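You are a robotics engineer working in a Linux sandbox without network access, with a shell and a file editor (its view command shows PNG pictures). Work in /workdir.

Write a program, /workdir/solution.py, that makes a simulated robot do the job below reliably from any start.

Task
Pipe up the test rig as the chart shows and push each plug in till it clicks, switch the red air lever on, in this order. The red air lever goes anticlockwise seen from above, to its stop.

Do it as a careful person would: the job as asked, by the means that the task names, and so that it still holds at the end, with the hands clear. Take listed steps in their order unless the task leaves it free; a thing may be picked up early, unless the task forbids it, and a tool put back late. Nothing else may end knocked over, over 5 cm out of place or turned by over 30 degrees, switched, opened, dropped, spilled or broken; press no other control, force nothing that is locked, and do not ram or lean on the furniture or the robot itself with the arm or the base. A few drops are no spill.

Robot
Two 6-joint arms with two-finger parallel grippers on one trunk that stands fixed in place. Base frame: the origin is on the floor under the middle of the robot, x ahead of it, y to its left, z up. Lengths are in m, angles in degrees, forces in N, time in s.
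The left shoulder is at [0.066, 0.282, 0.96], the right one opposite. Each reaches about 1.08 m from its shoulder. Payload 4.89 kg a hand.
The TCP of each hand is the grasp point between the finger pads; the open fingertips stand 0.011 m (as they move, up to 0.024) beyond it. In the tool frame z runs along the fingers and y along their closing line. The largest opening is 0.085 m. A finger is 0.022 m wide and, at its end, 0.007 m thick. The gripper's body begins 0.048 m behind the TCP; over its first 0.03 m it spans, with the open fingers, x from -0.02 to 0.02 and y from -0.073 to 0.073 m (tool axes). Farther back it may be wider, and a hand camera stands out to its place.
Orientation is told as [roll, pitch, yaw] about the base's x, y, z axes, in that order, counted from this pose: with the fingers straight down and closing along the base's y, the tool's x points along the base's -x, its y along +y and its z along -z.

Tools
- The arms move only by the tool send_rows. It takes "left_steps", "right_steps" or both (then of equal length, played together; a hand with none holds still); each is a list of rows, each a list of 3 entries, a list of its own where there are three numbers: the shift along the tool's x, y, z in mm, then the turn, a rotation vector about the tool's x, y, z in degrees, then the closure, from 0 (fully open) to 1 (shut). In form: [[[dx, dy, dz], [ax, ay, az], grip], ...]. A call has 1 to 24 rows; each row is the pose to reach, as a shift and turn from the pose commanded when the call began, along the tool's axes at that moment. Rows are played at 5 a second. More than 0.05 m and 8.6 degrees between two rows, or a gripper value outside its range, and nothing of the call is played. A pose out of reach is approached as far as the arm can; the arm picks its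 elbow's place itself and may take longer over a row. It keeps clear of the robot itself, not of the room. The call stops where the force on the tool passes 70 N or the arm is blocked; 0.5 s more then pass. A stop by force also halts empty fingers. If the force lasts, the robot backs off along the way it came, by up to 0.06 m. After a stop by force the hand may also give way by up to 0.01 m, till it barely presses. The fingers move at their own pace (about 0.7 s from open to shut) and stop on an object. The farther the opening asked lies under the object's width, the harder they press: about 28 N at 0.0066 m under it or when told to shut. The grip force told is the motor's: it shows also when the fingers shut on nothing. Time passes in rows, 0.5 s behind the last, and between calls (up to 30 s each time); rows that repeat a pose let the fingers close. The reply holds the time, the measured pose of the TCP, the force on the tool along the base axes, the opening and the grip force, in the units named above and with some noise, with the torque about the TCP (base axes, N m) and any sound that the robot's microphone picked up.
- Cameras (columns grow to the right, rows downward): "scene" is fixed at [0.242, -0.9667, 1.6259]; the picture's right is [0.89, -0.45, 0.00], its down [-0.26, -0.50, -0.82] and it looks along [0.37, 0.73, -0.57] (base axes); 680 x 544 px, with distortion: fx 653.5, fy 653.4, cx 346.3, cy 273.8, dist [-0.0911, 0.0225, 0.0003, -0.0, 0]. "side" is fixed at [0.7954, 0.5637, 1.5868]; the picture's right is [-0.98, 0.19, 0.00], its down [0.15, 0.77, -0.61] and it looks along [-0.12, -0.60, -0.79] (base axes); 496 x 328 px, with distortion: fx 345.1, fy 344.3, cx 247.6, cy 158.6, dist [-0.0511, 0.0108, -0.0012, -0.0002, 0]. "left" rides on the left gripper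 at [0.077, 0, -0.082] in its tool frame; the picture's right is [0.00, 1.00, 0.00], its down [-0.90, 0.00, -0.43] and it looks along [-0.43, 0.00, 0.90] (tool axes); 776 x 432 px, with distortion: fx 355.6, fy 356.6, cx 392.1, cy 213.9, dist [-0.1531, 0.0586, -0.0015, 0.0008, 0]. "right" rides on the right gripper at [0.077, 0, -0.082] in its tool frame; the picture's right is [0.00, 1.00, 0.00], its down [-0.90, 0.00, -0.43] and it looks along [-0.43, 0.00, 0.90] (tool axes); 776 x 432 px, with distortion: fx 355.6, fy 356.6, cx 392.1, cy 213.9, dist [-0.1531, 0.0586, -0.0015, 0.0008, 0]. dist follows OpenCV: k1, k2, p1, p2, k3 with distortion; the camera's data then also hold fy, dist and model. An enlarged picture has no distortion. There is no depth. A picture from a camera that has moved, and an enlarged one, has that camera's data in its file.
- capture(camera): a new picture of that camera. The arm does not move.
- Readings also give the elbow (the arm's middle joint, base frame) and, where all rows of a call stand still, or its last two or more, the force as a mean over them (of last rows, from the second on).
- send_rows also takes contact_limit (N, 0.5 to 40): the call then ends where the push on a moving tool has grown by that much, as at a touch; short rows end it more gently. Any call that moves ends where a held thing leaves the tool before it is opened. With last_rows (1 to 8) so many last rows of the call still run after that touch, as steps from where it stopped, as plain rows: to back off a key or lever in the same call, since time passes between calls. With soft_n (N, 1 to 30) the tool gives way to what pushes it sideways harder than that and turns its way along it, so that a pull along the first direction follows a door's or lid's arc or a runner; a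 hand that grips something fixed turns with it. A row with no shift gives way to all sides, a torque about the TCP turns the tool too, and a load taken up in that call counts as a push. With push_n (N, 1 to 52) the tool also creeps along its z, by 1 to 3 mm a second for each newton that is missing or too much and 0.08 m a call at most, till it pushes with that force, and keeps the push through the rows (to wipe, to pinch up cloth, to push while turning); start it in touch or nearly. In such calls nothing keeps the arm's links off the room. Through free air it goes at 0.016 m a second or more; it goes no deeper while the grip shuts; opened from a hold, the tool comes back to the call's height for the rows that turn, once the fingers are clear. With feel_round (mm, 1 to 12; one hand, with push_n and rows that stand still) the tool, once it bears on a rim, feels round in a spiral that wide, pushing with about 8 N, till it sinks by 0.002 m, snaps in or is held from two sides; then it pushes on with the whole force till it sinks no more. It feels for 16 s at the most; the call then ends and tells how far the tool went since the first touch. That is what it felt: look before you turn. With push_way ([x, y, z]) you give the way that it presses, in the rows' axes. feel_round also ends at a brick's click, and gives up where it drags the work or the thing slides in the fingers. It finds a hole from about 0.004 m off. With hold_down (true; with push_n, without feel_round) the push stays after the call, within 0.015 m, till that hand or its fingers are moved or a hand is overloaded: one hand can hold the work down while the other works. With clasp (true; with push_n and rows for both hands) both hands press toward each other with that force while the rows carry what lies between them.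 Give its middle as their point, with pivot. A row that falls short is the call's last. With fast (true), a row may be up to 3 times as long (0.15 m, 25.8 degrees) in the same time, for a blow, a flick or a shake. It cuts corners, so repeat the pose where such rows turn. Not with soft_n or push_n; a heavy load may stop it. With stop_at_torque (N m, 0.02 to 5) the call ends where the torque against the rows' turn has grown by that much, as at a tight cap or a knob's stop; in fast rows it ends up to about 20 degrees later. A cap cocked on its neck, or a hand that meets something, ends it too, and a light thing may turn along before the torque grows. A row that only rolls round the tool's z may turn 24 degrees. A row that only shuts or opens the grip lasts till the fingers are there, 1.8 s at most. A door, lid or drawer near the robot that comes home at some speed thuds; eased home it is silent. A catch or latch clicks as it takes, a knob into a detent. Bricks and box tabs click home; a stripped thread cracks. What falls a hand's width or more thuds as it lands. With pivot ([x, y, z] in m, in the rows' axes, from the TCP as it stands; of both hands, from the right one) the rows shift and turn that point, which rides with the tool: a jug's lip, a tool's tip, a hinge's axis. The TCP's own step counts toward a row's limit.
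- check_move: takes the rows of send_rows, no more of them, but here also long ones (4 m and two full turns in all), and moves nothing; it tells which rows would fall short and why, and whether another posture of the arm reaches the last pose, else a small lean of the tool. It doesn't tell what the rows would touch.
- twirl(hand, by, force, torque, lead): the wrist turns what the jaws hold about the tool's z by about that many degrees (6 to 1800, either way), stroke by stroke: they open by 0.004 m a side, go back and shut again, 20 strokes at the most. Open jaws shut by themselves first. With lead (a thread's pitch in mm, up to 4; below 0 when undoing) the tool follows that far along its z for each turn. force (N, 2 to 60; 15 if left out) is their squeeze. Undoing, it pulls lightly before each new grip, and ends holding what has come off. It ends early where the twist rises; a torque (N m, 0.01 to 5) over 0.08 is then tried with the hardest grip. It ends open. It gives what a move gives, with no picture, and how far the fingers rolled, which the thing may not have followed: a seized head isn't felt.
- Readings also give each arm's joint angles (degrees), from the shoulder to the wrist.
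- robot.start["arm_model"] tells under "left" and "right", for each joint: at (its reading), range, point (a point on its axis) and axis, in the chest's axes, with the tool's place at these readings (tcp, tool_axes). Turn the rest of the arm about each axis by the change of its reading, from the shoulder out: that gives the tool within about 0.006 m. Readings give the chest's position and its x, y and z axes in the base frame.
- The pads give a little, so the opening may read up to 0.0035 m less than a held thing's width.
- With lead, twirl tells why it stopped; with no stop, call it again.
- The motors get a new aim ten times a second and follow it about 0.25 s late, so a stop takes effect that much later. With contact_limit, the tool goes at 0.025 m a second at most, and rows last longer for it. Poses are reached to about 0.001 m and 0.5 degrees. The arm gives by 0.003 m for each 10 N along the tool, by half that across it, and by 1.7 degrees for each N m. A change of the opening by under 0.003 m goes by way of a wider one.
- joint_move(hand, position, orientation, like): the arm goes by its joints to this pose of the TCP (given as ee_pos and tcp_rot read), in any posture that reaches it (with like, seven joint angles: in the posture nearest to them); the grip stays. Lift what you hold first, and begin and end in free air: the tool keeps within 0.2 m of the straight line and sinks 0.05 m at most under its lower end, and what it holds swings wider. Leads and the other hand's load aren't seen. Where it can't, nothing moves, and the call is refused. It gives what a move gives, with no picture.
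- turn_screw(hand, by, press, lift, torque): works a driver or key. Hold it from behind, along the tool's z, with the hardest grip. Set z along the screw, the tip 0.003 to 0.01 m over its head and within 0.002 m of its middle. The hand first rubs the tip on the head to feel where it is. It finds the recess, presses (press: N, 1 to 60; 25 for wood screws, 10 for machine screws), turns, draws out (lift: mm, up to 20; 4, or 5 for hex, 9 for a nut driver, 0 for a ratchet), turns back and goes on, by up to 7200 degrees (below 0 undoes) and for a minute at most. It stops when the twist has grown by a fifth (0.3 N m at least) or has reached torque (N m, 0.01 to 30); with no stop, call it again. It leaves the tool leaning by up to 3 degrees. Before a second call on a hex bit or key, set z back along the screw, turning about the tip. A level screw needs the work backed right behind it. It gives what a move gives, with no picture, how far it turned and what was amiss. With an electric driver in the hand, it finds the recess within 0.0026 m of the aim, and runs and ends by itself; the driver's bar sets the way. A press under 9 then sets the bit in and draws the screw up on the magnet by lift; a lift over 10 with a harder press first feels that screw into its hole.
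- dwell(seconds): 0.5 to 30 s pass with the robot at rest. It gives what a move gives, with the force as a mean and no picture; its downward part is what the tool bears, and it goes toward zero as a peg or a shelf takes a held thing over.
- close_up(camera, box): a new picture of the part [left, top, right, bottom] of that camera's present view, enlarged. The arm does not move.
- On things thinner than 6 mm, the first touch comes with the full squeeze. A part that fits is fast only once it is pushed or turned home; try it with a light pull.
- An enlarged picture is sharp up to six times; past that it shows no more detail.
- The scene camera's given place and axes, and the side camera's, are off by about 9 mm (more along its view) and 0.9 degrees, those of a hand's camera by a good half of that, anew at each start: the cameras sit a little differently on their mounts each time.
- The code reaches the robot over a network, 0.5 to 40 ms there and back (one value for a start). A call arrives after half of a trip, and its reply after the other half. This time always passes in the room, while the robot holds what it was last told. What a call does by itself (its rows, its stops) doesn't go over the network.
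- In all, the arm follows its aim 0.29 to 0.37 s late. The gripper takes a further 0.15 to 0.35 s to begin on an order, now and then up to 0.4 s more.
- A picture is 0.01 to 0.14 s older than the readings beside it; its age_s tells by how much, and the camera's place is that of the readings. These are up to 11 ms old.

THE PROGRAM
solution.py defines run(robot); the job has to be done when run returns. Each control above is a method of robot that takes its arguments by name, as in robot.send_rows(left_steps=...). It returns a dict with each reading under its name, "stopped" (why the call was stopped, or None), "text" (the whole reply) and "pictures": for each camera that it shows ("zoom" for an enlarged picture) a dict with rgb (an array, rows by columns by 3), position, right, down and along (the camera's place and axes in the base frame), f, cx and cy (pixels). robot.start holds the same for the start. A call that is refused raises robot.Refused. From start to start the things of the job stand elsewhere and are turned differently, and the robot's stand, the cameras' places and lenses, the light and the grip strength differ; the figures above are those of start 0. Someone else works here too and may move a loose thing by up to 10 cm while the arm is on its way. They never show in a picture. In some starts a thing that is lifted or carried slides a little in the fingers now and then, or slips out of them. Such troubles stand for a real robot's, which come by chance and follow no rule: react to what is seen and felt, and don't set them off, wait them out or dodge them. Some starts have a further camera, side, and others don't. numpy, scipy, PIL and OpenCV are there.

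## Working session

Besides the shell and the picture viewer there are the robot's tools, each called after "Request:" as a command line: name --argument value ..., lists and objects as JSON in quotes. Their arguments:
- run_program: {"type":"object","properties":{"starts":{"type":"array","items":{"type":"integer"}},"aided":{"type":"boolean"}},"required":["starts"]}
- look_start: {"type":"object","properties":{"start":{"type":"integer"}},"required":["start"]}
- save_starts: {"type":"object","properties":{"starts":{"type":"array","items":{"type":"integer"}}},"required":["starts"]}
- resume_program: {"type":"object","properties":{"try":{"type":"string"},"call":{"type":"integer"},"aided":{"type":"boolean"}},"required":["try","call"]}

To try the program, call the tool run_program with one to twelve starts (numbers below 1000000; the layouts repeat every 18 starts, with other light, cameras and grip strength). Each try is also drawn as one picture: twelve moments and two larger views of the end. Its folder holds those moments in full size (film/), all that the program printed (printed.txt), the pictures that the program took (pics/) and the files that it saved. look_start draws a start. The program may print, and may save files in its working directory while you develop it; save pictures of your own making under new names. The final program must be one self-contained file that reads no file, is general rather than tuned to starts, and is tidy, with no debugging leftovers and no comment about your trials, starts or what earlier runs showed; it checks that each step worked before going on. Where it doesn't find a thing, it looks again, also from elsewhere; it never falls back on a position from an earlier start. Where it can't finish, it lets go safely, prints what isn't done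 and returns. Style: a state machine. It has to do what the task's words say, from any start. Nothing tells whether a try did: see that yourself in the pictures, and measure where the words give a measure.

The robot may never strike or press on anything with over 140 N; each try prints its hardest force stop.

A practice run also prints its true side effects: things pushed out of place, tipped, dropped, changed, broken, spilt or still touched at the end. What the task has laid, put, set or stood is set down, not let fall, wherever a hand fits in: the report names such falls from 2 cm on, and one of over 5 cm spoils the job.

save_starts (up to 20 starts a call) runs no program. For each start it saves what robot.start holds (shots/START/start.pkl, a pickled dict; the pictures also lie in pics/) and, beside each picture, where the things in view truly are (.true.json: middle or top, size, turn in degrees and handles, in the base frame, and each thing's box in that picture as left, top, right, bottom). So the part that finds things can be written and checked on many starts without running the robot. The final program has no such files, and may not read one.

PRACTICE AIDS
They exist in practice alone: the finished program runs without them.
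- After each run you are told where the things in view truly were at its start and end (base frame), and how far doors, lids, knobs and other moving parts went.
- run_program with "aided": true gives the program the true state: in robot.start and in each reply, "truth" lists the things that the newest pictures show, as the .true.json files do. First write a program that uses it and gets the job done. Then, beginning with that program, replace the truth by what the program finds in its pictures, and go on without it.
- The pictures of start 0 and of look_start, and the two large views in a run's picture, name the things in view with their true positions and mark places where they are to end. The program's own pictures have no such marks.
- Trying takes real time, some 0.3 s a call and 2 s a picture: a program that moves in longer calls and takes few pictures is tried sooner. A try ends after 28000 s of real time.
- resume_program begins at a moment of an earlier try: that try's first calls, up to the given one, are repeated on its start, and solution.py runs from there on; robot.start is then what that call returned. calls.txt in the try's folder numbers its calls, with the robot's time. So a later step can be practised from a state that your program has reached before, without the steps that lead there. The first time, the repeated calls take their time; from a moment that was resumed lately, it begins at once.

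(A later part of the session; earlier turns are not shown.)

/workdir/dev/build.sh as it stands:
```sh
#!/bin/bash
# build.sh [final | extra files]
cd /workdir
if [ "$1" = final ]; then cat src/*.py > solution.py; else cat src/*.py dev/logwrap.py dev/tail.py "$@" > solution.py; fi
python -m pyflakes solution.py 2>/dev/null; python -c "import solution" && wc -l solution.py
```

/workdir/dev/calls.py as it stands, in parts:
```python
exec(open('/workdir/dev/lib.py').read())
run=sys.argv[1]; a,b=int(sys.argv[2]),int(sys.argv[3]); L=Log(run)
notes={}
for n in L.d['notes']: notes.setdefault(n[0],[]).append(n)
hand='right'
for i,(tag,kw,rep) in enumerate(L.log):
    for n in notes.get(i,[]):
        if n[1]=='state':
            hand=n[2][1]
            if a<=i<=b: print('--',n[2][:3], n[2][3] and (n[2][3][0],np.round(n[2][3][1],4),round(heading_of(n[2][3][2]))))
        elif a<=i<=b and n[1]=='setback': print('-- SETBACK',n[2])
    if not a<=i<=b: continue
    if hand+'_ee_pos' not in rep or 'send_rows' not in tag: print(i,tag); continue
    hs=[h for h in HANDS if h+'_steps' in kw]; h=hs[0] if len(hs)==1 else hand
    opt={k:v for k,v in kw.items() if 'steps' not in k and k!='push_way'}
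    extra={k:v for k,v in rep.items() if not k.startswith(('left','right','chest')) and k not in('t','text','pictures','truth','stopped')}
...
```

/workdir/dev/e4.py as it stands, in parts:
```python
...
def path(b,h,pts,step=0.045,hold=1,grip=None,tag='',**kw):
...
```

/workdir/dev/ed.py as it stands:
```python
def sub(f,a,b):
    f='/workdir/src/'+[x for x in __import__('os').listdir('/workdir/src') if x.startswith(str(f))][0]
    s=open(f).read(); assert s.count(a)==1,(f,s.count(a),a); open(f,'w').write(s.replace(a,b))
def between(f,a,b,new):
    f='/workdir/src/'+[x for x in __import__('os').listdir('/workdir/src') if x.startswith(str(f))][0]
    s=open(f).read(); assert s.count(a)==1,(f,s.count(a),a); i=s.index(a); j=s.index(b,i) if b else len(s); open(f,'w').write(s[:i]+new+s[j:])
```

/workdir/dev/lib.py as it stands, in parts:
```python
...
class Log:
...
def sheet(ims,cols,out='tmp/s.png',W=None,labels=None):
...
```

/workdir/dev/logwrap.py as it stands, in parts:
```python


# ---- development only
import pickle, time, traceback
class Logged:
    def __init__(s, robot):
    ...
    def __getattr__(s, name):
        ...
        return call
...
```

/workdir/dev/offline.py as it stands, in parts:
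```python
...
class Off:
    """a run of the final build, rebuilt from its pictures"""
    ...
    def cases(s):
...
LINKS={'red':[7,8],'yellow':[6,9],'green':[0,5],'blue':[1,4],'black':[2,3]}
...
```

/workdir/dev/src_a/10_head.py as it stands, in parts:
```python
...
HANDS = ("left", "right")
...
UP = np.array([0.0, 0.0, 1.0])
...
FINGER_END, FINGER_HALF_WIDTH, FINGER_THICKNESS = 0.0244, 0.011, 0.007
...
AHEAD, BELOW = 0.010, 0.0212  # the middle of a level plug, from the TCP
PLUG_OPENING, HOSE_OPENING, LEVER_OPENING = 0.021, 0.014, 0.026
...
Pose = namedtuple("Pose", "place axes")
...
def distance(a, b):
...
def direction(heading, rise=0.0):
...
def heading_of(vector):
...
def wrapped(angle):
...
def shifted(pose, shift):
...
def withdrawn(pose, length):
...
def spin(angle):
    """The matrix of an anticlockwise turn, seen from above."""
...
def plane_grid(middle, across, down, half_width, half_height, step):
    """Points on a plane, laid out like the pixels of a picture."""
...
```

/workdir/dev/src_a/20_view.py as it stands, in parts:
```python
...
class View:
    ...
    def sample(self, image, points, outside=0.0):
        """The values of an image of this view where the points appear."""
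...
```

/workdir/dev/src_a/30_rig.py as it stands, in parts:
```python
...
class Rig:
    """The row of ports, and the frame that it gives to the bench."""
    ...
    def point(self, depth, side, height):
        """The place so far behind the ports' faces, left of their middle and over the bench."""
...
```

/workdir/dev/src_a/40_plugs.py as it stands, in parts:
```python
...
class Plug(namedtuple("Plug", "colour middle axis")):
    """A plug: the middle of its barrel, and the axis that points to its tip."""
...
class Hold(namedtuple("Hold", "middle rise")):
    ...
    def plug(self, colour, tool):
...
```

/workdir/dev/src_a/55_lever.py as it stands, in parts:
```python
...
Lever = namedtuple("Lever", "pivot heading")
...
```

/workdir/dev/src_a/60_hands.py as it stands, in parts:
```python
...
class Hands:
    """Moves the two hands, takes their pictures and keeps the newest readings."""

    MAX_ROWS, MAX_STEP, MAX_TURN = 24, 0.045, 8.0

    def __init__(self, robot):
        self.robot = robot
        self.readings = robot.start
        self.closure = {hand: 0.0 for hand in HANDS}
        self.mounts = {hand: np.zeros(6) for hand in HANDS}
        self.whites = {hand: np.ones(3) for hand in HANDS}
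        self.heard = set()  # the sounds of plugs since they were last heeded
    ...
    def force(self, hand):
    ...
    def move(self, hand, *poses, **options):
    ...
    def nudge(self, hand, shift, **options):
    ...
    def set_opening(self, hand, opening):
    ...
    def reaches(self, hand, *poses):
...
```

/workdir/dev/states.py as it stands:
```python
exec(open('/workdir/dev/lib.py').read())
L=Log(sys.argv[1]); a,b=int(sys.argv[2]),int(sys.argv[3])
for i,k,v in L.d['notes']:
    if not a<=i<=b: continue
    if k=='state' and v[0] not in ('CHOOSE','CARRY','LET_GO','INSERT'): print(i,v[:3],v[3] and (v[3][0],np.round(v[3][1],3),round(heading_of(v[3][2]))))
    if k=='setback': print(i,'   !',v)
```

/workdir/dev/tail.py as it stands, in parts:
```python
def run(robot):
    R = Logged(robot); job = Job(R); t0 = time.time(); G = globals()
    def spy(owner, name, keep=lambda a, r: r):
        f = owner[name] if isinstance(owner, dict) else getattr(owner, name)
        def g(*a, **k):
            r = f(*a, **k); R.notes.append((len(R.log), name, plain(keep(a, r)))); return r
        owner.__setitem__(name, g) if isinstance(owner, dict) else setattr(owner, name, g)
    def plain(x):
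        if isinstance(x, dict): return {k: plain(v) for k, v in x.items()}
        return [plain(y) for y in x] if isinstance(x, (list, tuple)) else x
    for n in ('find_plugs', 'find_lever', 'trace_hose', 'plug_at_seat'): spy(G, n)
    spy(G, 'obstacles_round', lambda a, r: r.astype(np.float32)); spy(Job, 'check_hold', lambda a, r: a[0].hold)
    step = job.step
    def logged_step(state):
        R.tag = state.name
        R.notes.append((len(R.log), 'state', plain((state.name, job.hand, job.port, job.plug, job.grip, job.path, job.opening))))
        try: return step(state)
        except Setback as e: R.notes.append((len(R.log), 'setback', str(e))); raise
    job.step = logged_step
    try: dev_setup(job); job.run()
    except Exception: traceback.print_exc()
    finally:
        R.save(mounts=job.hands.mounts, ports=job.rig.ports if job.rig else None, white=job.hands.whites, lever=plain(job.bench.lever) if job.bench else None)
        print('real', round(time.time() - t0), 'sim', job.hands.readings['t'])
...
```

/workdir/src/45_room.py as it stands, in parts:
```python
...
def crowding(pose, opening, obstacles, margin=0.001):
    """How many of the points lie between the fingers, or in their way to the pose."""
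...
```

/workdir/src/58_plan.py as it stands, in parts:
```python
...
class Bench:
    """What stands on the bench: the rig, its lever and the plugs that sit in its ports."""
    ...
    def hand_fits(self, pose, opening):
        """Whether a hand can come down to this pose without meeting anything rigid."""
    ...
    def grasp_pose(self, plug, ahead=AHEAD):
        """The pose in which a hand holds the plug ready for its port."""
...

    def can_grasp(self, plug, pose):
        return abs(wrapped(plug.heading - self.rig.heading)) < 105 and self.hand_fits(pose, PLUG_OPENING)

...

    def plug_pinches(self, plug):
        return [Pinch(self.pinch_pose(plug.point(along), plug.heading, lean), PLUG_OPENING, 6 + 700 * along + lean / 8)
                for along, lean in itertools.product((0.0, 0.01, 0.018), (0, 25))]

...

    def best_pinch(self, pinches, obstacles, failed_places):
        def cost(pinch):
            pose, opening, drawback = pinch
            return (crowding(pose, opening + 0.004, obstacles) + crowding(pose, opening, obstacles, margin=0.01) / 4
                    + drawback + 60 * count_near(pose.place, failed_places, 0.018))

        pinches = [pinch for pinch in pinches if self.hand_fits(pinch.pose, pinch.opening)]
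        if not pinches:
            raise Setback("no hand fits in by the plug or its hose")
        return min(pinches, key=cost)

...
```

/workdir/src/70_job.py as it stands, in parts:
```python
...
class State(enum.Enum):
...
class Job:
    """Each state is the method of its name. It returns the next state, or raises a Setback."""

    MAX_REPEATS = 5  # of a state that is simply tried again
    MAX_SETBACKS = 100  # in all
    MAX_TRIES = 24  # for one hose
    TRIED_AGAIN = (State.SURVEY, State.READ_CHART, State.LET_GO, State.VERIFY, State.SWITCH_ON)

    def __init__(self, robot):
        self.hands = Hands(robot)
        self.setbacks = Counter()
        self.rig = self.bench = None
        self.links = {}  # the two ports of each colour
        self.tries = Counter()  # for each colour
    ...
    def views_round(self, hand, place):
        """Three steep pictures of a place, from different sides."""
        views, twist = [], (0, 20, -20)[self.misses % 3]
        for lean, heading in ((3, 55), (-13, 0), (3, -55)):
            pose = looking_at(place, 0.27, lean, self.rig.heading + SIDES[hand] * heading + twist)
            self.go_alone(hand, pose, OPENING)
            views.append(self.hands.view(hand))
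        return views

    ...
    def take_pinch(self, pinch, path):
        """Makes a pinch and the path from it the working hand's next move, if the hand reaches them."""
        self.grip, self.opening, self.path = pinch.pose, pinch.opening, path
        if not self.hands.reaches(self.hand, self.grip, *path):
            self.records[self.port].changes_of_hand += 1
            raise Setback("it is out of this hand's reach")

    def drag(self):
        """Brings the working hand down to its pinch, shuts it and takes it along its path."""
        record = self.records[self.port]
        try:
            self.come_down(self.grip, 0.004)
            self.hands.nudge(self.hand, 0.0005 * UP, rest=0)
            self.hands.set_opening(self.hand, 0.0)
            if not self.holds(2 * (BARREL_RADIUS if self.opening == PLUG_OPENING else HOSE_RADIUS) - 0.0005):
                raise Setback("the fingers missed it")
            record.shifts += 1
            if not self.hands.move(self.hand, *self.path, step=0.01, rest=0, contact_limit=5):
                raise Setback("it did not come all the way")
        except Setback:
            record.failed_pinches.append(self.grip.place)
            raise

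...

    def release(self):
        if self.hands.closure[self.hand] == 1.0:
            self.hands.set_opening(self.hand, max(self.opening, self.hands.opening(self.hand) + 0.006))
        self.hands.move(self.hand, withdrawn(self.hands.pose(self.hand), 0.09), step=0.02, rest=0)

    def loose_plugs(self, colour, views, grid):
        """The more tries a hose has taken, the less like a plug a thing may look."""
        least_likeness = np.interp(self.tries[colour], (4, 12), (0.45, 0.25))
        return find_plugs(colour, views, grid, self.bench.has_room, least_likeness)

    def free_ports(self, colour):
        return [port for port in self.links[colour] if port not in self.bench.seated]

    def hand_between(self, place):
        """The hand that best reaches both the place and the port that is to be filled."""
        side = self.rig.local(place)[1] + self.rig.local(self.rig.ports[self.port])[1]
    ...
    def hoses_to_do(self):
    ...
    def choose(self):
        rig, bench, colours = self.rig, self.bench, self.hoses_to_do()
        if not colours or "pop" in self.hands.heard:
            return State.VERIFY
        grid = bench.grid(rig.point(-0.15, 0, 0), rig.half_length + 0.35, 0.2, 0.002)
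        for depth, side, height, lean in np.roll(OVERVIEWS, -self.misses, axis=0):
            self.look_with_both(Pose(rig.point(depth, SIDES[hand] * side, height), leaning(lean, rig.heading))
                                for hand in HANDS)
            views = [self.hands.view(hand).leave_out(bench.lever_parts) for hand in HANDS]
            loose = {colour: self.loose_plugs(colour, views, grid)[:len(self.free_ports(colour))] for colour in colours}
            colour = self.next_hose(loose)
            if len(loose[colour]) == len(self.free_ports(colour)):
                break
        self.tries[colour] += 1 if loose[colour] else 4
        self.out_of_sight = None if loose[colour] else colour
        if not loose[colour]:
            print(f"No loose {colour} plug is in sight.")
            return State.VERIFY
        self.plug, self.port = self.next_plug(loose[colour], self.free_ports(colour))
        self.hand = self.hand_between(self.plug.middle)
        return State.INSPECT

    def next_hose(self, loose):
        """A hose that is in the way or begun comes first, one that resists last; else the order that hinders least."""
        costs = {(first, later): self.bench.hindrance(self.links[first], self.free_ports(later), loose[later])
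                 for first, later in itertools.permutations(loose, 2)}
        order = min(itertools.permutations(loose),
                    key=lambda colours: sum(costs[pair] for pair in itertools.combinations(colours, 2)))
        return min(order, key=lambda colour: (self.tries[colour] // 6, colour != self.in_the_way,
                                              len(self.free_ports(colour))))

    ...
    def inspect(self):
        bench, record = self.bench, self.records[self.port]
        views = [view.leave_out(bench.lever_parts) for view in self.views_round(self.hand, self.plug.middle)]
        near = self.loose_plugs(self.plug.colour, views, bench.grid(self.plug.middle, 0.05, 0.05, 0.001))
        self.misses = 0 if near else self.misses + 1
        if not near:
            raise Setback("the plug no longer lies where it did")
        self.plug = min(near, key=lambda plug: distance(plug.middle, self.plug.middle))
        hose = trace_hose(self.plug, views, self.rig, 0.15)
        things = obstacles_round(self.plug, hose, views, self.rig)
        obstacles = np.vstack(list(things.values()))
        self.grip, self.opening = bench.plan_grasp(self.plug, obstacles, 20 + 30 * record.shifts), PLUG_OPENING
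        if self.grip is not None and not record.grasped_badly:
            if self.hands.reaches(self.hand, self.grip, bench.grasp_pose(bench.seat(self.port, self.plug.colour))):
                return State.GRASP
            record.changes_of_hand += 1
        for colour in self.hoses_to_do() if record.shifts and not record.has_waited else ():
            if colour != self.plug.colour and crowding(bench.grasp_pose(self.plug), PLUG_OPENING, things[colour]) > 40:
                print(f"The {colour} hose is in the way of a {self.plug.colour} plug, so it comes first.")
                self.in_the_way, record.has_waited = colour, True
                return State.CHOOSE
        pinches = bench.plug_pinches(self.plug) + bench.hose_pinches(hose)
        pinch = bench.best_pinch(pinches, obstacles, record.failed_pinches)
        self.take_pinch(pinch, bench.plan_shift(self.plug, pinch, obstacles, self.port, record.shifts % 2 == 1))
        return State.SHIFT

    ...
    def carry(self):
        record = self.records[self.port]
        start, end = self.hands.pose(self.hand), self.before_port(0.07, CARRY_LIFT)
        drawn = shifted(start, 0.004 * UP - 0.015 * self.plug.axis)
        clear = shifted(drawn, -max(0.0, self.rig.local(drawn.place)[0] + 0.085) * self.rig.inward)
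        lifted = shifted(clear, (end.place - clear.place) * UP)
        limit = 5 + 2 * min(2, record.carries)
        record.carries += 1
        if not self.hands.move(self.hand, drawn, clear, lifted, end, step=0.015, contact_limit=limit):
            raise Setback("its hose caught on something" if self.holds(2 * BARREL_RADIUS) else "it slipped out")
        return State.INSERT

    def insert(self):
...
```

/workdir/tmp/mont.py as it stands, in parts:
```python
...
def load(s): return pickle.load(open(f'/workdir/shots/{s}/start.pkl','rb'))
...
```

```bash
cd /workdir && python - <<'E'
import sys; sys.path.insert(0,'dev')
from ed import *
between(58,"    def best_pinch(","        pinches = [pinch for",'''    def best_pinch(self, pinches, obstacles, failed_pinches):
        def cost(pinch):
            pose, opening, drawback = pinch
            like_failed = sum((failed.opening == opening) + (distance(failed.pose.place, pose.place) < 0.018)
                              for failed in failed_pinches)
            return (crowding(pose, opening + 0.004, obstacles) + crowding(pose, opening, obstacles, margin=0.01) / 4
                    + drawback + 45 * like_failed)

''')
sub(58,"like_failed = sum((failed.opening == opening) + (distance","like_failed = sum(int(failed.opening == opening) + (distance")
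sub(70,"record.failed_pinches.append(self.grip.place)","record.failed_pinches.append(Pinch(self.grip, self.opening, 0))")
E
cat > dev/mkresume.py <<'E'
# mkresume.py run:call ... : writes dev/resume.py, which lets the dev build go on from those moments
__name__='x'
exec(open('/workdir/dev/offline.py').read())
T={}
for a in sys.argv[1:]:
    run,call=a.split(':'); call=int(call); O=Off(run); cs=O.cases()
    later=[c for c in cs if c['call']>call]
    T[float(O.calls[call-1][1])]=dict(ports=O.rig.ports.tolist(),mounts={h:m.tolist() for h,m in O.mounts.items()},whites={h:m.tolist() for h,m in O.whites.items()},lever=(O.lever.pivot.tolist(),O.lever.heading),seated=later[0]['seated'])
    print(a,O.calls[call-1],later[0]['seated'])
open('dev/resume.py','w').write('RESUME=%r\nLINKS=%r\n'%(T,LINKS)+'''
def dev_setup(job):
    H=job.hands; R=H.robot; t=R.start['t']
    if t<1: return
    d=RESUME[min(RESUME,key=lambda k:abs(k-t))]
    R.start=dict(R.start,pictures={h:R.capture(camera=h)['pictures'][h] for h in HANDS})
    job.rig=Rig(np.array(d['ports'])); H.mounts={h:np.array(m) for h,m in d['mounts'].items()}; H.whites={h:np.array(m) for h,m in d['whites'].items()}
    job.bench=Bench(job.rig,Lever(np.array(d['lever'][0]),d['lever'][1])); job.bench.seated=dict(d['seated']); job.links=LINKS
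    job.survey=lambda: State.CHOOSE
''')
E
sed -i "s/spy(G, 'obstacles_round', lambda a, r: r.astype(np.float32))/spy(G, 'obstacles_round', lambda a, r: np.vstack(list(r.values())).astype(np.float32))/" dev/tail.py
for r in 146:142 131:175; do echo $r; sed -n "$((${r#*:}-12)),${r#*:}p" runs/012_start${r%:*}/calls.txt | tr '\n' ';'; echo; done
```

```text
146:142
130 214.1 s send_rows;131 214.1 s capture;132 214.2 s capture;133 218.1 s send_rows;134 218.1 s capture;135 218.1 s capture;136 223.2 s send_rows;137 223.2 s capture;138 226.3 s send_rows;139 226.4 s capture;140 229.4 s send_rows;141 229.5 s capture;142 230.5 s check_move;
131:175
163 270.8 s send_rows;164 270.8 s capture;165 270.8 s capture;166 273.8 s send_rows;167 273.9 s capture;168 273.9 s capture;169 277.7 s send_rows;170 277.7 s capture;171 280.8 s send_rows;172 280.8 s capture;173 283.9 s send_rows;174 283.9 s capture;175 284.6 s check_move;
```

```bash
cd /workdir && python dev/mkresume.py 012_start128:55 012_start128:139 012_start146:130 012_start131:163 && dev/build.sh dev/resume.py
```

```text
012_start128:55 ['55', '86.9', 's', 'send_rows'] {1: 'blue'}
012_start128:139 ['139', '223.3', 's', 'send_rows'] {1: 'blue'}
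012_start146:130 ['130', '214.1', 's', 'send_rows'] {1: 'blue', 4: 'blue', 2: 'black'}
012_start131:163 ['163', '270.8', 's', 'send_rows'] {1: 'blue', 4: 'blue', 2: 'black', 3: 'black', 6: 'yellow'}
1609 solution.py
```

Request:
resume_program --try "012_start128" --call 139 --aided false

```text
start 128: the program ran to its end; ended at 1333 s after 696 calls; force stops 0; side effects: none; picture: runs/013_start128/film.png
truly, at the start (base frame, m): yellow hose middle [0.767, 0.224, 0.743]; yellow plug middle [0.864, 0.296, 0.746], turned -81.0 degrees; yellow plug middle [0.881, 0.187, 0.746], turned -81.0 degrees; red hose middle [0.671, 0.028, 0.743]; red plug middle [0.766, 0.101, 0.746], turned -80.0 degrees; red plug middle [0.786, -0.007, 0.746], turned -80.0 degrees; black hose middle [0.619, -0.102, 0.744]; black plug middle [0.715, -0.029, 0.747], turned -77.0 degrees; black plug middle [0.734, -0.139, 0.746], turned -81.0 degrees; blue hose middle [0.624, -0.097, 0.745]; blue plug middle [0.745, -0.078, 0.746], turned -109.0 degrees; blue plug middle [0.707, -0.183, 0.746], turned -106.0 degrees; green hose middle [0.677, -0.31, 0.743]; green plug middle [0.796, -0.296, 0.746], turned -111.0 degrees; green plug middle [0.758, -0.399, 0.746], turned -111.0 degrees; red air lever middle [0.88, 0.246, 0.798], turned to 0.0 degrees (shut 0.0, open 90.0)
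truly, at the end (base frame, m): yellow hose middle [0.776, 0.025, 0.781]; yellow plug middle [0.862, 0.126, 0.78], turned -90.0 degrees; yellow plug middle [0.863, -0.054, 0.78], turned -90.0 degrees; red hose middle [0.758, 0.028, 0.761]; red plug middle [0.863, 0.074, 0.781], turned -90.0 degrees; red plug middle [0.863, -0.018, 0.78], turned -90.0 degrees; black hose middle [0.781, -0.177, 0.766]; black plug middle [0.863, -0.162, 0.78], turned 90.0 degrees; black plug middle [0.863, -0.239, 0.78], turned 88.0 degrees; blue hose middle [0.774, -0.224, 0.771]; blue plug middle [0.863, -0.126, 0.78], turned -89.0 degrees; blue plug middle [0.862, -0.321, 0.78], turned -90.0 degrees; green hose middle [0.757, -0.309, 0.767]; green plug middle [0.66, -0.289, 0.747], turned 52.0 degrees; green plug middle [0.863, -0.368, 0.78], turned -92.0 degrees; red air lever middle [0.88, 0.246, 0.798], turned to 0.0 degrees (shut 0.0, open 90.0)
truly, parts that move: red air lever turns from 0 (shut) to 90 (open) degrees: 0 at the start, 0 to 0 on the way, 0 at the end
lug clicked into port 2.
Shifting a black plug to a free place.
Could not take the plug: the plug does not sit well in the fingers.
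Shifting a black plug to a free place.
A black plug clicked into port 3.
Shifting a green plug to a free place.
A green plug clicked into port 5.
A green plug clicked into port 0.
Shifting a blue plug to a free place.
Could not draw a badly lying plug to a free place: it did not come all the way.
A blue plug clicked into port 4.
The green plug has come out of port 5.
Shifting a green plug to a free place.
Shifting a green plug to a free place.
Could not look closely at that plug and at what lies round it: it is out of this hand's reach.
Could not look closely at that plug and at what lies round it: it is out of this hand's reach.
Could not look closely at that plug and at what lies round it: it is out of this hand's reach.
Could not look closely at that plug and at what lies round it: it is out of this hand's reach.
Could not look closely at that plug and at what lies round it: it is out of this hand's reach.
Could not look closely at that plug and at what lies round it: it is out of this hand's reach.
Could not look closely at that plug and at what lies round it: it is out of this hand's reach.
Could not look closely at that plug and at what lies round it: it is out of this hand's reach.
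Could not look closely at that plug and at what lies round it: it is out of this hand's reach.
Could not look closely at that plug and at what lies round it: it is out of this hand's reach.
Could not look closely at that plug and at what lies round it: it is out of this hand's reach.
Could not look closely at that plug and at what lies round it: it is out of this hand's reach.
Could not look closely at that plug and at what lies round it: it is out of this hand's reach.
Could not look closely at that plug and at what lies round it: it is out of this hand's reach.
Could not look closely at that plug and at what lies round it: it is out of this hand's reach.
Could not look closely at that plug and at what lies round it: it is out of this hand's reach.
Could not look closely at that plug and at what lies round it: it is out of this hand's reach.
Could not look closely at that plug and at what lies round it: it is out of this hand's reach.
Could not look closely at that plug and at what lies round it: it is out of this hand's reach.
Not done: the green hose is missing in ports [5].
Not done: the air lever is not at its stop.
real 1636 sim 1332.7
```

```bash
cd /workdir && ls runs | tail -3 && uniq -c runs/013_start128/printed.txt && python dev/states.py 013_start128 0 460 | cut -c1-150
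```

```text
012_start135
012_start146
013_start128
      1 No loose blue plug is in sight.
      1 Following the blue hose from its seated plug to draw it in.
      1 The yellow hose is in the way of a blue plug, so it comes first.
      1 Shifting a yellow plug to a free place.
      1 A yellow plug clicked into port 6.
      1 A yellow plug clicked into port 9.
      1 Shifting a blue plug to a free place.
      1 A red plug clicked into port 7.
      1 A red plug clicked into port 8.
      1 A black plug clicked into port 2.
      1 Shifting a black plug to a free place.
      1 Could not take the plug: the plug does not sit well in the fingers.
      1 Shifting a black plug to a free place.
      1 A black plug clicked into port 3.
      1 Shifting a green plug to a free place.
      1 A green plug clicked into port 5.
      1 A green plug clicked into port 0.
      1 Shifting a blue plug to a free place.
      1 Could not draw a badly lying plug to a free place: it did not come all the way.
      1 A blue plug clicked into port 4.
      1 The green plug has come out of port 5.
      2 Shifting a green plug to a free place.
     19 Could not look closely at that plug and at what lies round it: it is out of this hand's reach.
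      1 Not done: the green hose is missing in ports [5].
      1 Not done: the air lever is not at its stop.
      1 real 1636 sim 1332.7
3 ['SURVEY', 'left', None] None
15 ['VERIFY', 'left', None] None
21 ['HAUL', 'left', None] None
42 ['INSPECT', 'right', 4] ('blue', array([ 0.653, -0.186,  0.746]), 175)
51 ['INSPECT', 'left', 6] ('yellow', array([0.877, 0.187, 0.748]), 10)
58 ['SHIFT', 'left', 6] ('yellow', array([0.879, 0.187, 0.746]), 9)
72 ['INSPECT', 'left', 6] ('yellow', array([0.804, 0.175, 0.747]), 6)
79 ['GRASP', 'left', 6] ('yellow', array([0.805, 0.175, 0.746]), 6)
99 ['INSPECT', 'left', 9] ('yellow', array([0.792, 0.2  , 0.748]), 52)
106 ['GRASP', 'left', 9] ('yellow', array([0.793, 0.201, 0.746]), 51)
126 ['INSPECT', 'right', 4] ('blue', array([ 0.653, -0.186,  0.745]), 175)
133 ['SHIFT', 'right', 4] ('blue', array([ 0.653, -0.187,  0.747]), 175)
153 ['INSPECT', 'left', 7] ('red', array([ 0.783, -0.007,  0.746]), 11)
160 ['GRASP', 'left', 7] ('red', array([ 0.784, -0.007,  0.746]), 11)
180 ['INSPECT', 'left', 8] ('red', array([0.765, 0.104, 0.748]), 21)
187 ['GRASP', 'left', 8] ('red', array([0.766, 0.104, 0.746]), 19)
216 ['INSPECT', 'right', 2] ('black', array([ 0.723, -0.264,  0.746]), 5)
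223 ['GRASP', 'right', 2] ('black', array([ 0.723, -0.265,  0.746]), 2)
243 ['INSPECT', 'right', 3] ('black', array([ 0.695, -0.193,  0.746]), 76)
250 ['SHIFT', 'right', 3] ('black', array([ 0.695, -0.193,  0.749]), 73)
264 ['INSPECT', 'right', 3] ('black', array([ 0.701, -0.149,  0.745]), 70)
271 ['GRASP', 'right', 3] ('black', array([ 0.701, -0.15 ,  0.746]), 69)
278    ! the plug does not sit well in the fingers
284 ['INSPECT', 'right', 3] ('black', array([ 0.701, -0.15 ,  0.746]), 70)
291 ['SHIFT', 'right', 3] ('black', array([ 0.701, -0.15 ,  0.746]), 70)
305 ['INSPECT', 'right', 3] ('black', array([ 0.69 , -0.155,  0.747]), 77)
312 ['GRASP', 'right', 3] ('black', array([ 0.69 , -0.155,  0.746]), 76)
332 ['INSPECT', 'right', 5] ('green', array([ 0.79 , -0.298,  0.746]), -3)
339 ['SHIFT', 'right', 5] ('green', array([ 0.791, -0.298,  0.746]), -3)
353 ['INSPECT', 'right', 5] ('green', array([ 0.759, -0.282,  0.746]), -5)
360 ['GRASP', 'right', 5] ('green', array([ 0.759, -0.283,  0.746]), -5)
380 ['INSPECT', 'right', 0] ('green', array([ 0.757, -0.375,  0.746]), -69)
387 ['GRASP', 'right', 0] ('green', array([ 0.758, -0.376,  0.746]), -69)
407 ['INSPECT', 'right', 4] ('blue', array([ 0.797, -0.117,  0.747]), 45)
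414 ['SHIFT', 'right', 4] ('blue', array([ 0.798, -0.118,  0.747]), 44)
422    ! it did not come all the way
428 ['INSPECT', 'right', 4] ('blue', array([ 0.709, -0.216,  0.746]), 55)
435 ['GRASP', 'right', 4] ('blue', array([ 0.709, -0.216,  0.747]), 54)
452 ['VERIFY', 'right', 4] ('blue', array([ 0.709, -0.216,  0.747]), 54)
```

View /workdir/runs/013_start128/film.png

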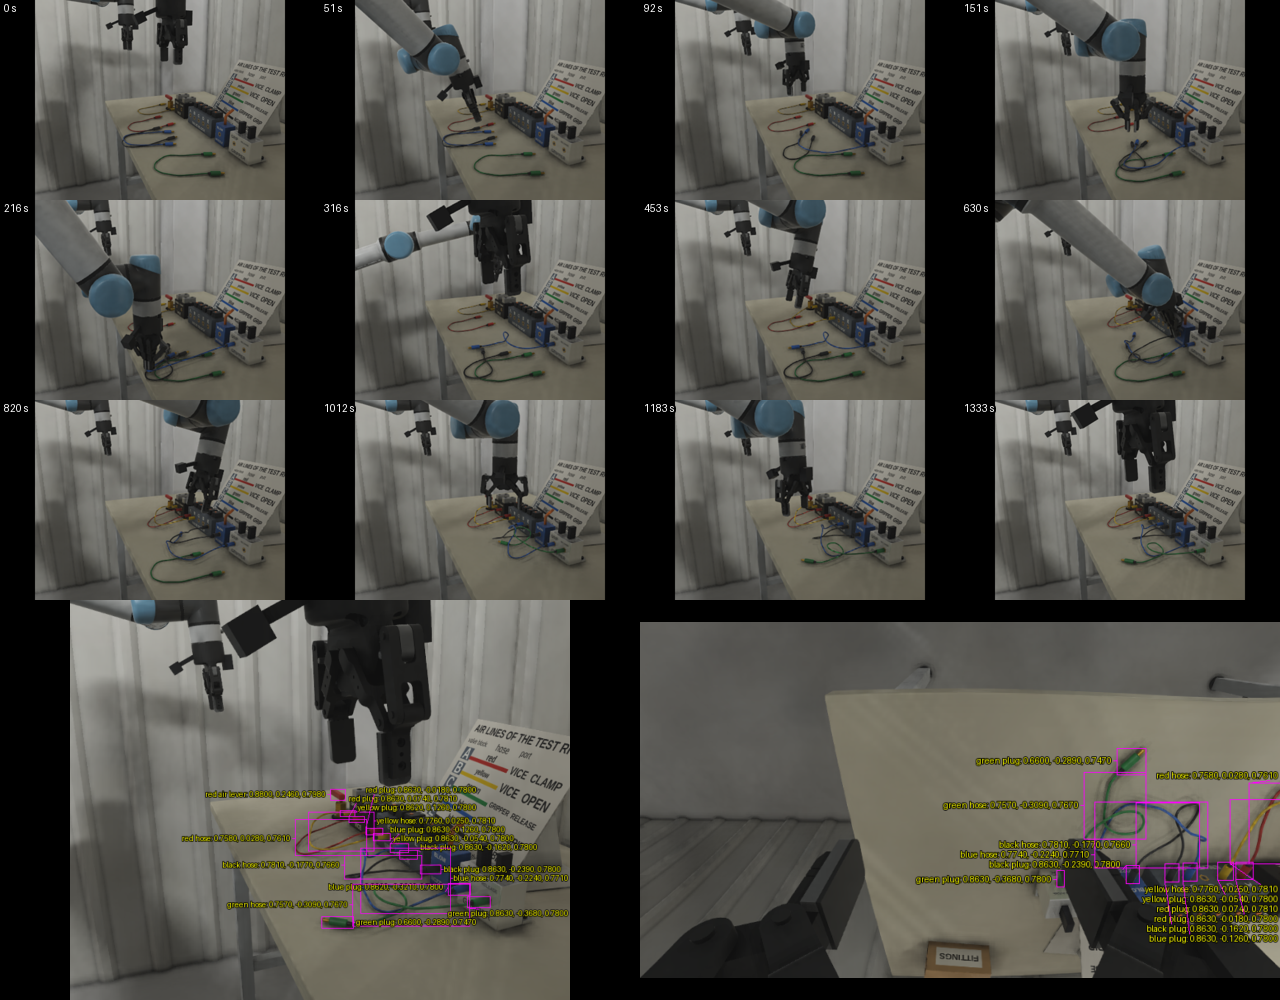

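```bash
cd /workdir && python dev/calls.py 013_start128 414 452 | cut -c1-260; python dev/states.py 013_start128 452 540 | cut -c1-150; python - <<'E'
exec(open('/workdir/dev/lib.py').read())
L=Log('013_start128'); n=0
for i,(tag,kw,rep) in enumerate(L.log):
    if 'check_move' in tag and 'fall short' in rep['text']:
        n+=1
        if n<4: print(i,list(kw),np.round([r[0]+r[1] for r in list(kw.values())[0]]).tolist(),rep['text'][:900]); h=list(kw)[0][:-6]; print(L.log[i-2][2][h+'_tcp_rot'],L.log[i-2][2][h+'_joint angles'])
E
```

```text
-- ['SHIFT', 'right', 4] ('blue', array([ 0.7977, -0.1178,  0.7473]), 44)
414 SHIFT: r 9 {} t926 [0.7752, -0.1399, 0.8566] [0.3, -25.0, 44.4] F [0.11, 0.0, 0.13] w 0.0219  
415 SHIFT: r 2 {} t927 [0.7836, -0.131, 0.8311] [-0.1, -25.1, 44.1] F [0.3, 0.1, -0.9] w 0.0219  
416 SHIFT:capture
417 SHIFT: r 6 {'contact_limit': 5} t930 [0.8004, -0.1168, 0.7781] [-0.1, -25.1, 44.6] F [0.6, 0.4, -0.6] w 0.0219  
418 SHIFT: r 6 {'contact_limit': 5} t932 [0.8057, -0.1108, 0.7667] [-0.1, -25.1, 44.6] F [0.5, 0.2, 0.1] w 0.0219  
419 SHIFT: r 1 {} t933 [0.8057, -0.1108, 0.7666] [-0.1, -25.1, 44.6] F [0.2, 0.4, 0.7] w 0.0219  
420 SHIFT: r 1 {} t934 [0.8057, -0.1109, 0.7667] [0.1, -24.6, 44.2] F [-0.01, -0.12, 0.24] w 0.0126  
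421 SHIFT: r 15 {'contact_limit': 5} t939 [0.7423, -0.1701, 0.7821] [-0.2, -25.3, 44.3] F [0.8, 0.4, -0.1] w 0.0126 stopped in row 12 (right hand): the force on the tool changed by as much as was asked; the commanded pose now lies on the row's line, as far alo
-- SETBACK it did not come all the way
-- ['LET_GO', 'right', 4] ('blue', array([ 0.7977, -0.1178,  0.7473]), 44)
422 LET_GO r 4 {'contact_limit': 4} t941 [0.7428, -0.1704, 0.767] [-0.2, -25.3, 44.3] F [2.0, 0.1, 1.6] w 0.0126  
423 LET_GO r 1 {} t942 [0.7429, -0.1704, 0.7665] [-0.2, -25.3, 44.4] F [1.37, 0.01, 1.55] w 0.0207  
424 LET_GO r 5 {} t944 [0.7218, -0.1908, 0.8418] [0.0, -25.6, 45.1] F [28.0, 20.5, -13.8] w 0.0216  
-- ['CHOOSE', 'right', 4] ('blue', array([ 0.7977, -0.1178,  0.7473]), 44)
425 CHOOSE r 12 {} t947 [0.6989, -0.3252, 1.0584] [-0.3, 0.4, -0.9] F [-0.25, -0.46, 0.33] w 0.0854  {'heard': 'pop'}
426 CHOOSE:capture
427 CHOOSE:capture
-- ['INSPECT', 'right', 4] ('blue', array([ 0.7091, -0.2157,  0.7459]), 55)
428 INSPEC r 11 {} t950 [0.6805, -0.1766, 0.9036] [0.0, -3.2, -55.0] F [0.24, 0.26, 0.18] w 0.0854  
429 INSPECT:capture
430 INSPEC r 12 {} t953 [0.7077, -0.2162, 0.9126] [0.1, 13.1, 0.1] F [0.02, 0.02, 0.11] w 0.0854  
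431 INSPECT:capture
432 INSPEC r 12 {} t957 [0.6809, -0.2554, 0.9043] [-0.1, -3.1, 55.1] F [0.19, -0.22, -0.22] w 0.0854  
433 INSPECT:capture
434 INSPECT:check_move
-- ['GRASP', 'right', 4] ('blue', array([ 0.7093, -0.2159,  0.7471]), 54)
435 GRASP: r 8 {} t960 [0.6848, -0.2529, 0.8623] [0.1, -19.8, 54.3] F [0.53, -0.14, -0.03] w 0.0205  
436 GRASP: r 2 {} t961 [0.6923, -0.2428, 0.8351] [-0.2, -20.3, 54.4] F [-0.6, -0.9, -0.1] w 0.0205  
437 GRASP:capture
438 GRASP: r 6 {'contact_limit': 5} t964 [0.6985, -0.2261, 0.7797] [0.2, -19.6, 54.2] F [0.2, 0.0, 0.1] w 0.0205  
439 GRASP: r 6 {'contact_limit': 5} t966 [0.7027, -0.2247, 0.7676] [-0.1, -20.2, 54.8] F [1.1, 0.3, 0.6] w 0.0205  
440 GRASP: r 1 {} t967 [0.7026, -0.2248, 0.7676] [-0.1, -20.2, 54.8] F [-0.05, 0.07, 0.17] w 0.0127  
441 GRASP:close_up
-- ['CARRY', 'right', 4] ('blue', array([ 0.7093, -0.2159,  0.7471]), 54)
442 CARRY: r 16 {'contact_limit': 5} t976 [0.7667, -0.1271, 0.8152] [-0.1, -20.3, 0.2] F [0.3, -0.2, 0.2] w 0.0127  
-- ['INSERT', 'right', 4] ('blue', array([ 0.7093, -0.2159,  0.7471]), 54)
443 INSERT:close_up
444 INSERT r 9 {'contact_limit': 6} t980 [0.8239, -0.1243, 0.8015] [0.4, -20.4, -0.4] F [0.5, 0.4, 0.2] w 0.0127  
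445 INSERT r 4 {'contact_limit': 6} t982 [0.8302, -0.1268, 0.8013] [-0.1, -20.3, -0.2] F [-0.7, 0.0, -1.2] w 0.0127  
446 INSERT r 3 {'contact_limit': 6} t983 [0.8352, -0.1265, 0.8006] [-0.3, -20.7, 0.3] F [-0.6, -0.2, -0.8] w 0.0127  
447 INSERT r 5 {'contact_limit': 6} t985 [0.8426, -0.1259, 0.8009] [0.2, -20.2, -0.5] F [-5.6, -2.6, 1.7] w 0.0127  
448 INSERT r 8 {'contact_limit': 30} t987 [0.8492, -0.1259, 0.8017] [0.1, -19.3, -0.3] F [-23.7, -2.9, 3.8] w 0.0127  {'heard': 'snap'}
449 INSERT r 4 {} t989 [0.8488, -0.1261, 0.8012] [0.3, -20.1, -0.3] F [-3.5, 0.6, 0.5] w 0.0127  
450 INSERT r 1 {} t990 [0.8495, -0.1266, 0.8007] [0.1, -20.6, -0.2] F [-1.07, 0.28, 0.56] w 0.0205  
451 INSERT r 5 {} t992 [0.8187, -0.1266, 0.8857] [0.2, -20.6, -0.2] F [0.5, -0.3, 0.4] w 0.0205  
-- ['CHOOSE', 'right', 4] ('blue', array([ 0.7093, -0.2159,  0.7471]), 54)
-- ['VERIFY', 'right', 4] ('blue', array([ 0.7093, -0.2159,  0.7471]), 54)
452 VERIFY r 13 {} t995 [0.8445, -0.281, 0.9358] [-0.1, 10.2, -0.1] F [-0.2, -0.1, -0.1] w 0.0848  
452 ['VERIFY', 'right', 4] ('blue', array([ 0.709, -0.216,  0.747]), 54)
461 ['INSPECT', 'right', 5] ('green', array([ 0.76 , -0.196,  0.746]), 125)
468 ['SHIFT', 'right', 5] ('green', array([ 0.76 , -0.196,  0.746]), 125)
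482 ['INSPECT', 'right', 5] ('green', array([ 0.699, -0.24 ,  0.746]), 148)
489 ['SHIFT', 'right', 5] ('green', array([ 0.699, -0.241,  0.746]), 148)
503 ['INSPECT', 'right', 5] ('green', array([ 0.662, -0.29 ,  0.746]), 142)
510    ! it is out of this hand's reach
513 ['INSPECT', 'left', 5] ('green', array([ 0.662, -0.29 ,  0.746]), 142)
520    ! it is out of this hand's reach
523 ['INSPECT', 'right', 5] ('green', array([ 0.662, -0.29 ,  0.746]), 142)
530    ! it is out of this hand's reach
533 ['INSPECT', 'left', 5] ('green', array([ 0.662, -0.29 ,  0.746]), 142)
540    ! it is out of this hand's reach
509 ['right_steps'] [[-40.0, -1.0, 144.0, 2.0, 2.0, 93.0], [-41.0, -1.0, 130.0, 2.0, 2.0, 93.0], [-40.0, -31.0, 130.0, 2.0, 2.0, 93.0], [-40.0, -31.0, 130.0, -4.0, 0.0, -177.0]] right hand would fall short: row 4 (row 4: joint 6 at its end (1 is at the shoulder); short by 0.001 m and 60.0 degrees; another posture of the arm reaches the last pose)
[0.1, -2.9, 55.0] [-5.5, 18.0, 0.0, 105.7, 125.0, 87.4, -60.5]
519 ['left_steps'] [[-39.0, 3.0, 143.0, -1.0, 3.0, -17.0], [-40.0, 3.0, 129.0, -1.0, 3.0, -17.0], [-69.0, 12.0, 130.0, -1.0, 3.0, -17.0], [-69.0, 12.0, 130.0, 2.0, 3.0, 73.0]] left hand would fall short: row 1, 2, 3, 4 (row 1: joint 3 at its end (1 is at the shoulder); short by 0.013 m and 2.0 degrees; no clear posture reaches the last pose from here; it does with the tool turned by [-18.0, -24.0, 0.0] degrees about the base axes)
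[-0.1, -3.0, -55.1] [40.6, 60.6, 0.0, 33.4, 96.9, 89.2, -14.5]
529 ['right_steps'] [[-41.0, -1.0, 141.0, 2.0, 2.0, 92.0], [-42.0, -1.0, 127.0, 2.0, 2.0, 92.0], [-40.0, -31.0, 127.0, 2.0, 2.0, 92.0], [-40.0, -31.0, 127.0, -5.0, -0.0, -178.0]] right hand would fall short: row 4 (row 4: joint 6 at its end (1 is at the shoulder); short by 0.001 m and 60.0 degrees; another posture of the arm reaches the last pose)
[-0.1, -3.0, 54.6] [-5.4, 18.0, 0.0, 106.3, 125.9, 87.5, -60.0]
```

```bash
cd /workdir && python - <<'E'
exec(open('/workdir/dev/lib.py').read())
s=pickle.load(open(glob.glob('shots/*/start.pkl')[0],'rb'))
print([j['range'] for j in s['arm_model']['right']['joints']] if 'joints' in s['arm_model']['right'] else s['arm_model']['right'].keys())
L=Log('013_start128')
for i,k,v in L.d['notes']:
    if k=='state' and v[0]=='SHIFT':
        hd=lambda q:round(heading_of(-np.array(q[1])[:,0]))
        print(i,v[3][0],round(heading_of(v[3][2])),'op',v[6],'grip',np.round(v[4][0],3),hd(v[4]),'->',np.round(v[5][-1][0],3),hd(v[5][-1]))
E
cat > dev/plans2.py <<'E'
# plans2.py run cols [indices] : top views of each shift of a dev run, with the planned pinch and path
exec(open('/workdir/dev/lib.py').read())
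ims=[];labs=[]
for run in sys.argv[1].split(','):
    L=Log(run); N=L.d['notes']; rig=L.rig
    for k,(i,kind,v) in enumerate(N):
        if kind!='state' or v[0] not in ('SHIFT',): continue
        p=Plug(*v[3]); grip=Pose(*v[4]); path=[Pose(*q) for q in v[5]]; op=v[6]
        view=L.view([it for it in L.items if it['tag']=='INSPECT' and it['i']<i][-2])
        half,n=0.11,260; cen=p.point(-0.02); cen[2]=rig.bench+0.006; st=2*half/n
        im=view.sample(view.rgb,plane_grid(cen,rig.along,rig.inward,half,half,st)); im=np.clip(im*200/np.percentile(im,80),0,255).astype(np.uint8)
        px=lambda P:np.c_[n/2+(np.atleast_2d(P)-cen)@rig.along/st,n/2+(np.atleast_2d(P)-cen)@rig.inward/st].round().astype(np.int32)
        for sgn in (1,-1): cv2.polylines(im,[px(np.array([grip.place+grip.axes@[x,sgn*y,FINGER_END] for x,y in((-.011,op/2),(.011,op/2),(.011,op/2+.007),(-.011,op/2+.007))]))],True,(255,100,0),2)
        cv2.polylines(im,[px(np.array([grip.place]+[q.place for q in path]))],False,(255,0,255),1)
        T=path[-1].axes@grip.axes.T; cv2.arrowedLine(im,*map(tuple,px(path[-1].place+(p.point(np.array([-0.02,0.026]))-grip.place)@T.T).tolist()),(0,255,255),2)
        nxt=next(x for x in N[k+1:] if x[1] in('state','setback'))
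        ims.append(im); labs.append(f"{run[9:]} {i} {nxt[2][:16] if nxt[1]=='setback' else 'ok'}")
if len(sys.argv)>3: sel=[j for j in eval('np.r_[%s]'%sys.argv[3]) if j<len(ims)]; ims=[ims[j] for j in sel]; labs=[labs[j] for j in sel]
sheet(ims,int(sys.argv[2]),labels=labs)
E
python dev/plans2.py 013_start128 4
```

```text
dict_keys(['at', 'range', 'point', 'axis', 'slides', 'tcp', 'tool_axes'])
58 yellow 9 op 0.014 grip [0.818 0.178 0.765] 9 -> [0.744 0.166 0.77 ] 9
133 blue 175 op 0.014 grip [ 0.7   -0.19   0.766] 0 -> [ 0.733 -0.147  0.771] -90
250 black 73 op 0.021 grip [ 0.7   -0.176  0.766] 73 -> [ 0.713 -0.133  0.78 ] 28
291 black 70 op 0.021 grip [ 0.701 -0.15   0.765] 70 -> [ 0.659 -0.134  0.779] 25
339 green -3 op 0.014 grip [ 0.754 -0.296  0.765] -6 -> [ 0.725 -0.279  0.77 ] -6
414 blue 44 op 0.021 grip [ 0.805 -0.111  0.767] 44 -> [ 0.719 -0.174  0.781] 44
468 green 125 op 0.014 grip [ 0.823 -0.205  0.819] -29 -> [ 0.812 -0.248  0.824] -74
489 green 148 op 0.021 grip [ 0.699 -0.241  0.765] -32 -> [ 0.675 -0.279  0.779] -122
```

View /workdir/tmp/s.png

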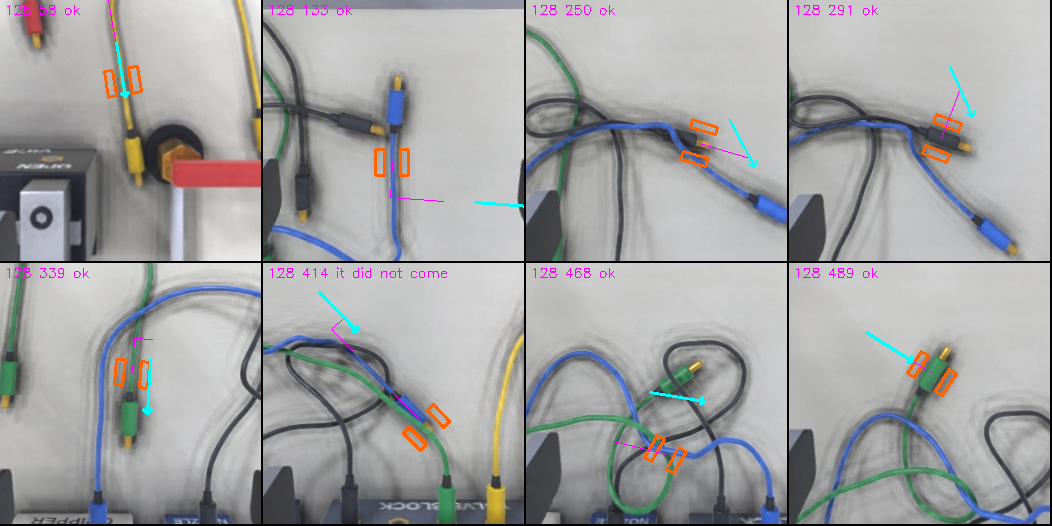

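```bash
cd /workdir && python - <<'E'
import sys,pickle,glob; sys.path.insert(0,'dev')
s=pickle.load(open(glob.glob('shots/*/start.pkl')[0],'rb')); print(s['arm_model']['right']['range'], s['arm_model']['left']['range'])
from ed import *
between(58,"    def can_grasp(","    def plug_pinches(",'''    def can_grasp(self, plug, pose, most_turn=105):
        """Whether a hand can take the plug, draw it back a little and turn it to face the rig."""
        return (abs(wrapped(plug.heading - self.rig.heading)) < most_turn
                and all(self.hand_fits(shifted(pose, -back * plug.axis), PLUG_OPENING) for back in (0.0, 0.02)))

    def plan_grasp(self, plug, obstacles, shifts):
        """The pose to take the plug in, or None if it lies badly. The more shifts it has had, the less is asked."""
        poses = [self.grasp_pose(plug, AHEAD + shift) for shift in (0.0, -0.002, 0.003)]
        counts = [crowding(pose, PLUG_OPENING, obstacles) if self.can_grasp(plug, pose, 155 if shifts else 105)
                  else np.inf for pose in poses]
        best = np.argmin(np.add(counts, [0, 3, 5]))
        return poses[best] if counts[best] <= 20 + 30 * shifts and abs(plug.rise) < 20 else None

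    def hose_in_the_way(self, plug, things):
        """The colour of the thing that most keeps the fingers off a plug which lies well otherwise, or None."""
        pose = self.grasp_pose(plug)
        counts = {colour: crowding(pose, PLUG_OPENING, points) for colour, points in things.items()}
        colour = max(counts, key=counts.get)
        return colour if colour != plug.colour and counts[colour] > 40 and self.can_grasp(plug, pose) else None

''')
sub(60,"MAX_ROWS, MAX_STEP, MAX_TURN = 24, 0.045, 8.0","MAX_ROWS, MAX_STEP, MAX_TURN = 24, 0.045, 7.4  # so that a call turns by less than 180 degrees")
sub(70,'''        """Three steep pictures of a place, from different sides."""''','''        """Three steep pictures of a place, from different sides. The wrist ends free to turn either way."""''')
sub(70,"((3, 55), (-13, 0), (3, -55))","((3, 55), (3, -55), (-13, 0))")
sub(70,"bench.plan_grasp(self.plug, obstacles, 20 + 30 * record.shifts), PLUG_OPENING","bench.plan_grasp(self.plug, obstacles, record.shifts), PLUG_OPENING")
between(70,"        for colour in self.hoses_to_do() if record.shifts","        pinches = bench.plug_pinches",'''        colour = bench.hose_in_the_way(self.plug, things)
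        if record.shifts and not record.has_waited and colour in self.hoses_to_do():
            print(f"The {colour} hose is in the way of a {self.plug.colour} plug, so it comes first.")
            self.in_the_way, record.has_waited = colour, True
            return State.CHOOSE
''')
sub(70,'''        self.grip, self.opening, self.path = pinch.pose, pinch.opening, path
        if not self.hands.reaches(self.hand, self.grip, *path):
            self.records[self.port].changes_of_hand += 1
''','''        self.grip, self.opening, self.path = pinch.pose, pinch.opening, path
        if not self.hands.reaches(self.hand, self.grip, *path):
            self.records[self.port].changes_of_hand += 1
            self.records[self.port].failed_pinches.append(pinch)
''')
between(70,"    def release(self):","    def loose_plugs(",'''    def release(self):
        """Opens the working hand and lifts it, giving in to the pull of any hose that clings to the fingers."""
        hands, hand = self.hands, self.hand
        if hands.closure[hand] == 1.0:
            hands.set_opening(hand, max(self.opening, hands.opening(hand) + 0.006))
        goal = withdrawn(hands.pose(hand), 0.09)
        for _ in range(5):
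            if hands.move(hand, goal, step=0.02, rest=0, contact_limit=5):
                break
            slack = 0.02 * direction(heading_of(hands.force(hand)))
            if self.bench.hand_fits(shifted(hands.pose(hand), slack), hands.opening(hand)):
                hands.nudge(hand, slack, step=0.01, rest=0)
                goal = shifted(goal, slack)

''')
sub(70,'''        limit = 5 + 2 * min(2, record.carries)
''','''        off_heading = wrapped(self.plug.heading - self.rig.heading)
        turned = Pose(lifted.place, spin(np.clip(off_heading, -90, 90) - off_heading) @ lifted.axes)
        limit = 5 + 2 * min(2, record.carries)
''')
sub(70,"drawn, clear, lifted, end, step=0.015","drawn, clear, lifted, turned, end, step=0.015")
sub(70,"self.tries[colour] // 6,","self.tries[colour] // 10,")
sub(70,"1 if loose[colour] else 4","1 if loose[colour] else 3")
sub(70,"MAX_TRIES = 24 ","MAX_TRIES = 30 ")
E
sed -i "s/it\['tag'\]=='INSPECT' and it\['i'\]<i\]\[-2\]/it['tag']=='INSPECT' and it['i']<i][-1]/" dev/plans2.py
sed -n '640,644p' runs/013_start128/calls.txt; sed -n '555,563p' runs/013_start128/calls.txt;  sed -n '636,641p' runs/013_start128/calls.txt
```

```text
[[-170.0, 170.0], [-95.0, 112.0], [0.0, 0.0], [2.0, 164.0], [-66.0, 273.0], [-170.0, 170.0], [-175.0, 175.0]] [[-170.0, 170.0], [-95.0, 112.0], [0.0, 0.0], [2.0, 164.0], [-66.0, 273.0], [-170.0, 170.0], [-175.0, 175.0]]
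640 1073.5 s capture
641 1073.6 s capture
642 1076.9 s send_rows
643 1076.9 s capture
644 1080.0 s send_rows
555 927.0 s capture
556 930.2 s send_rows
557 932.1 s send_rows
558 933.0 s send_rows
559 934.2 s send_rows
560 939.2 s send_rows
561 940.7 s send_rows
562 942.0 s send_rows
563 943.7 s send_rows
636 1065.6 s send_rows
637 1066.9 s send_rows
638 1068.6 s send_rows
639 1073.5 s send_rows
640 1073.5 s capture
641 1073.6 s capture
```

```bash
cd /workdir && cat >> dev/resume.py <<'E'
ALL={p:c for c,ps in LINKS.items() for p in ps}
RESUME[939.2]=dict(RESUME[223.3],seated={p:c for p,c in ALL.items() if p!=4},holding=True)
RESUME[1073.5]=dict(RESUME[223.3],seated={p:c for p,c in ALL.items() if p!=5})
_setup=dev_setup
def dev_setup(job):
    _setup(job); t=job.hands.robot.start['t']
    if t>1 and RESUME[min(RESUME,key=lambda k:abs(k-t))].get('holding'):
        job.hand='right'; job.hands.closure['right']=1.0; job.grip=shifted(job.hands.pose('right'),-0.015*UP); job.survey=lambda: State.LET_GO
E
dev/build.sh dev/resume.py
```

```text
1639 solution.py
```

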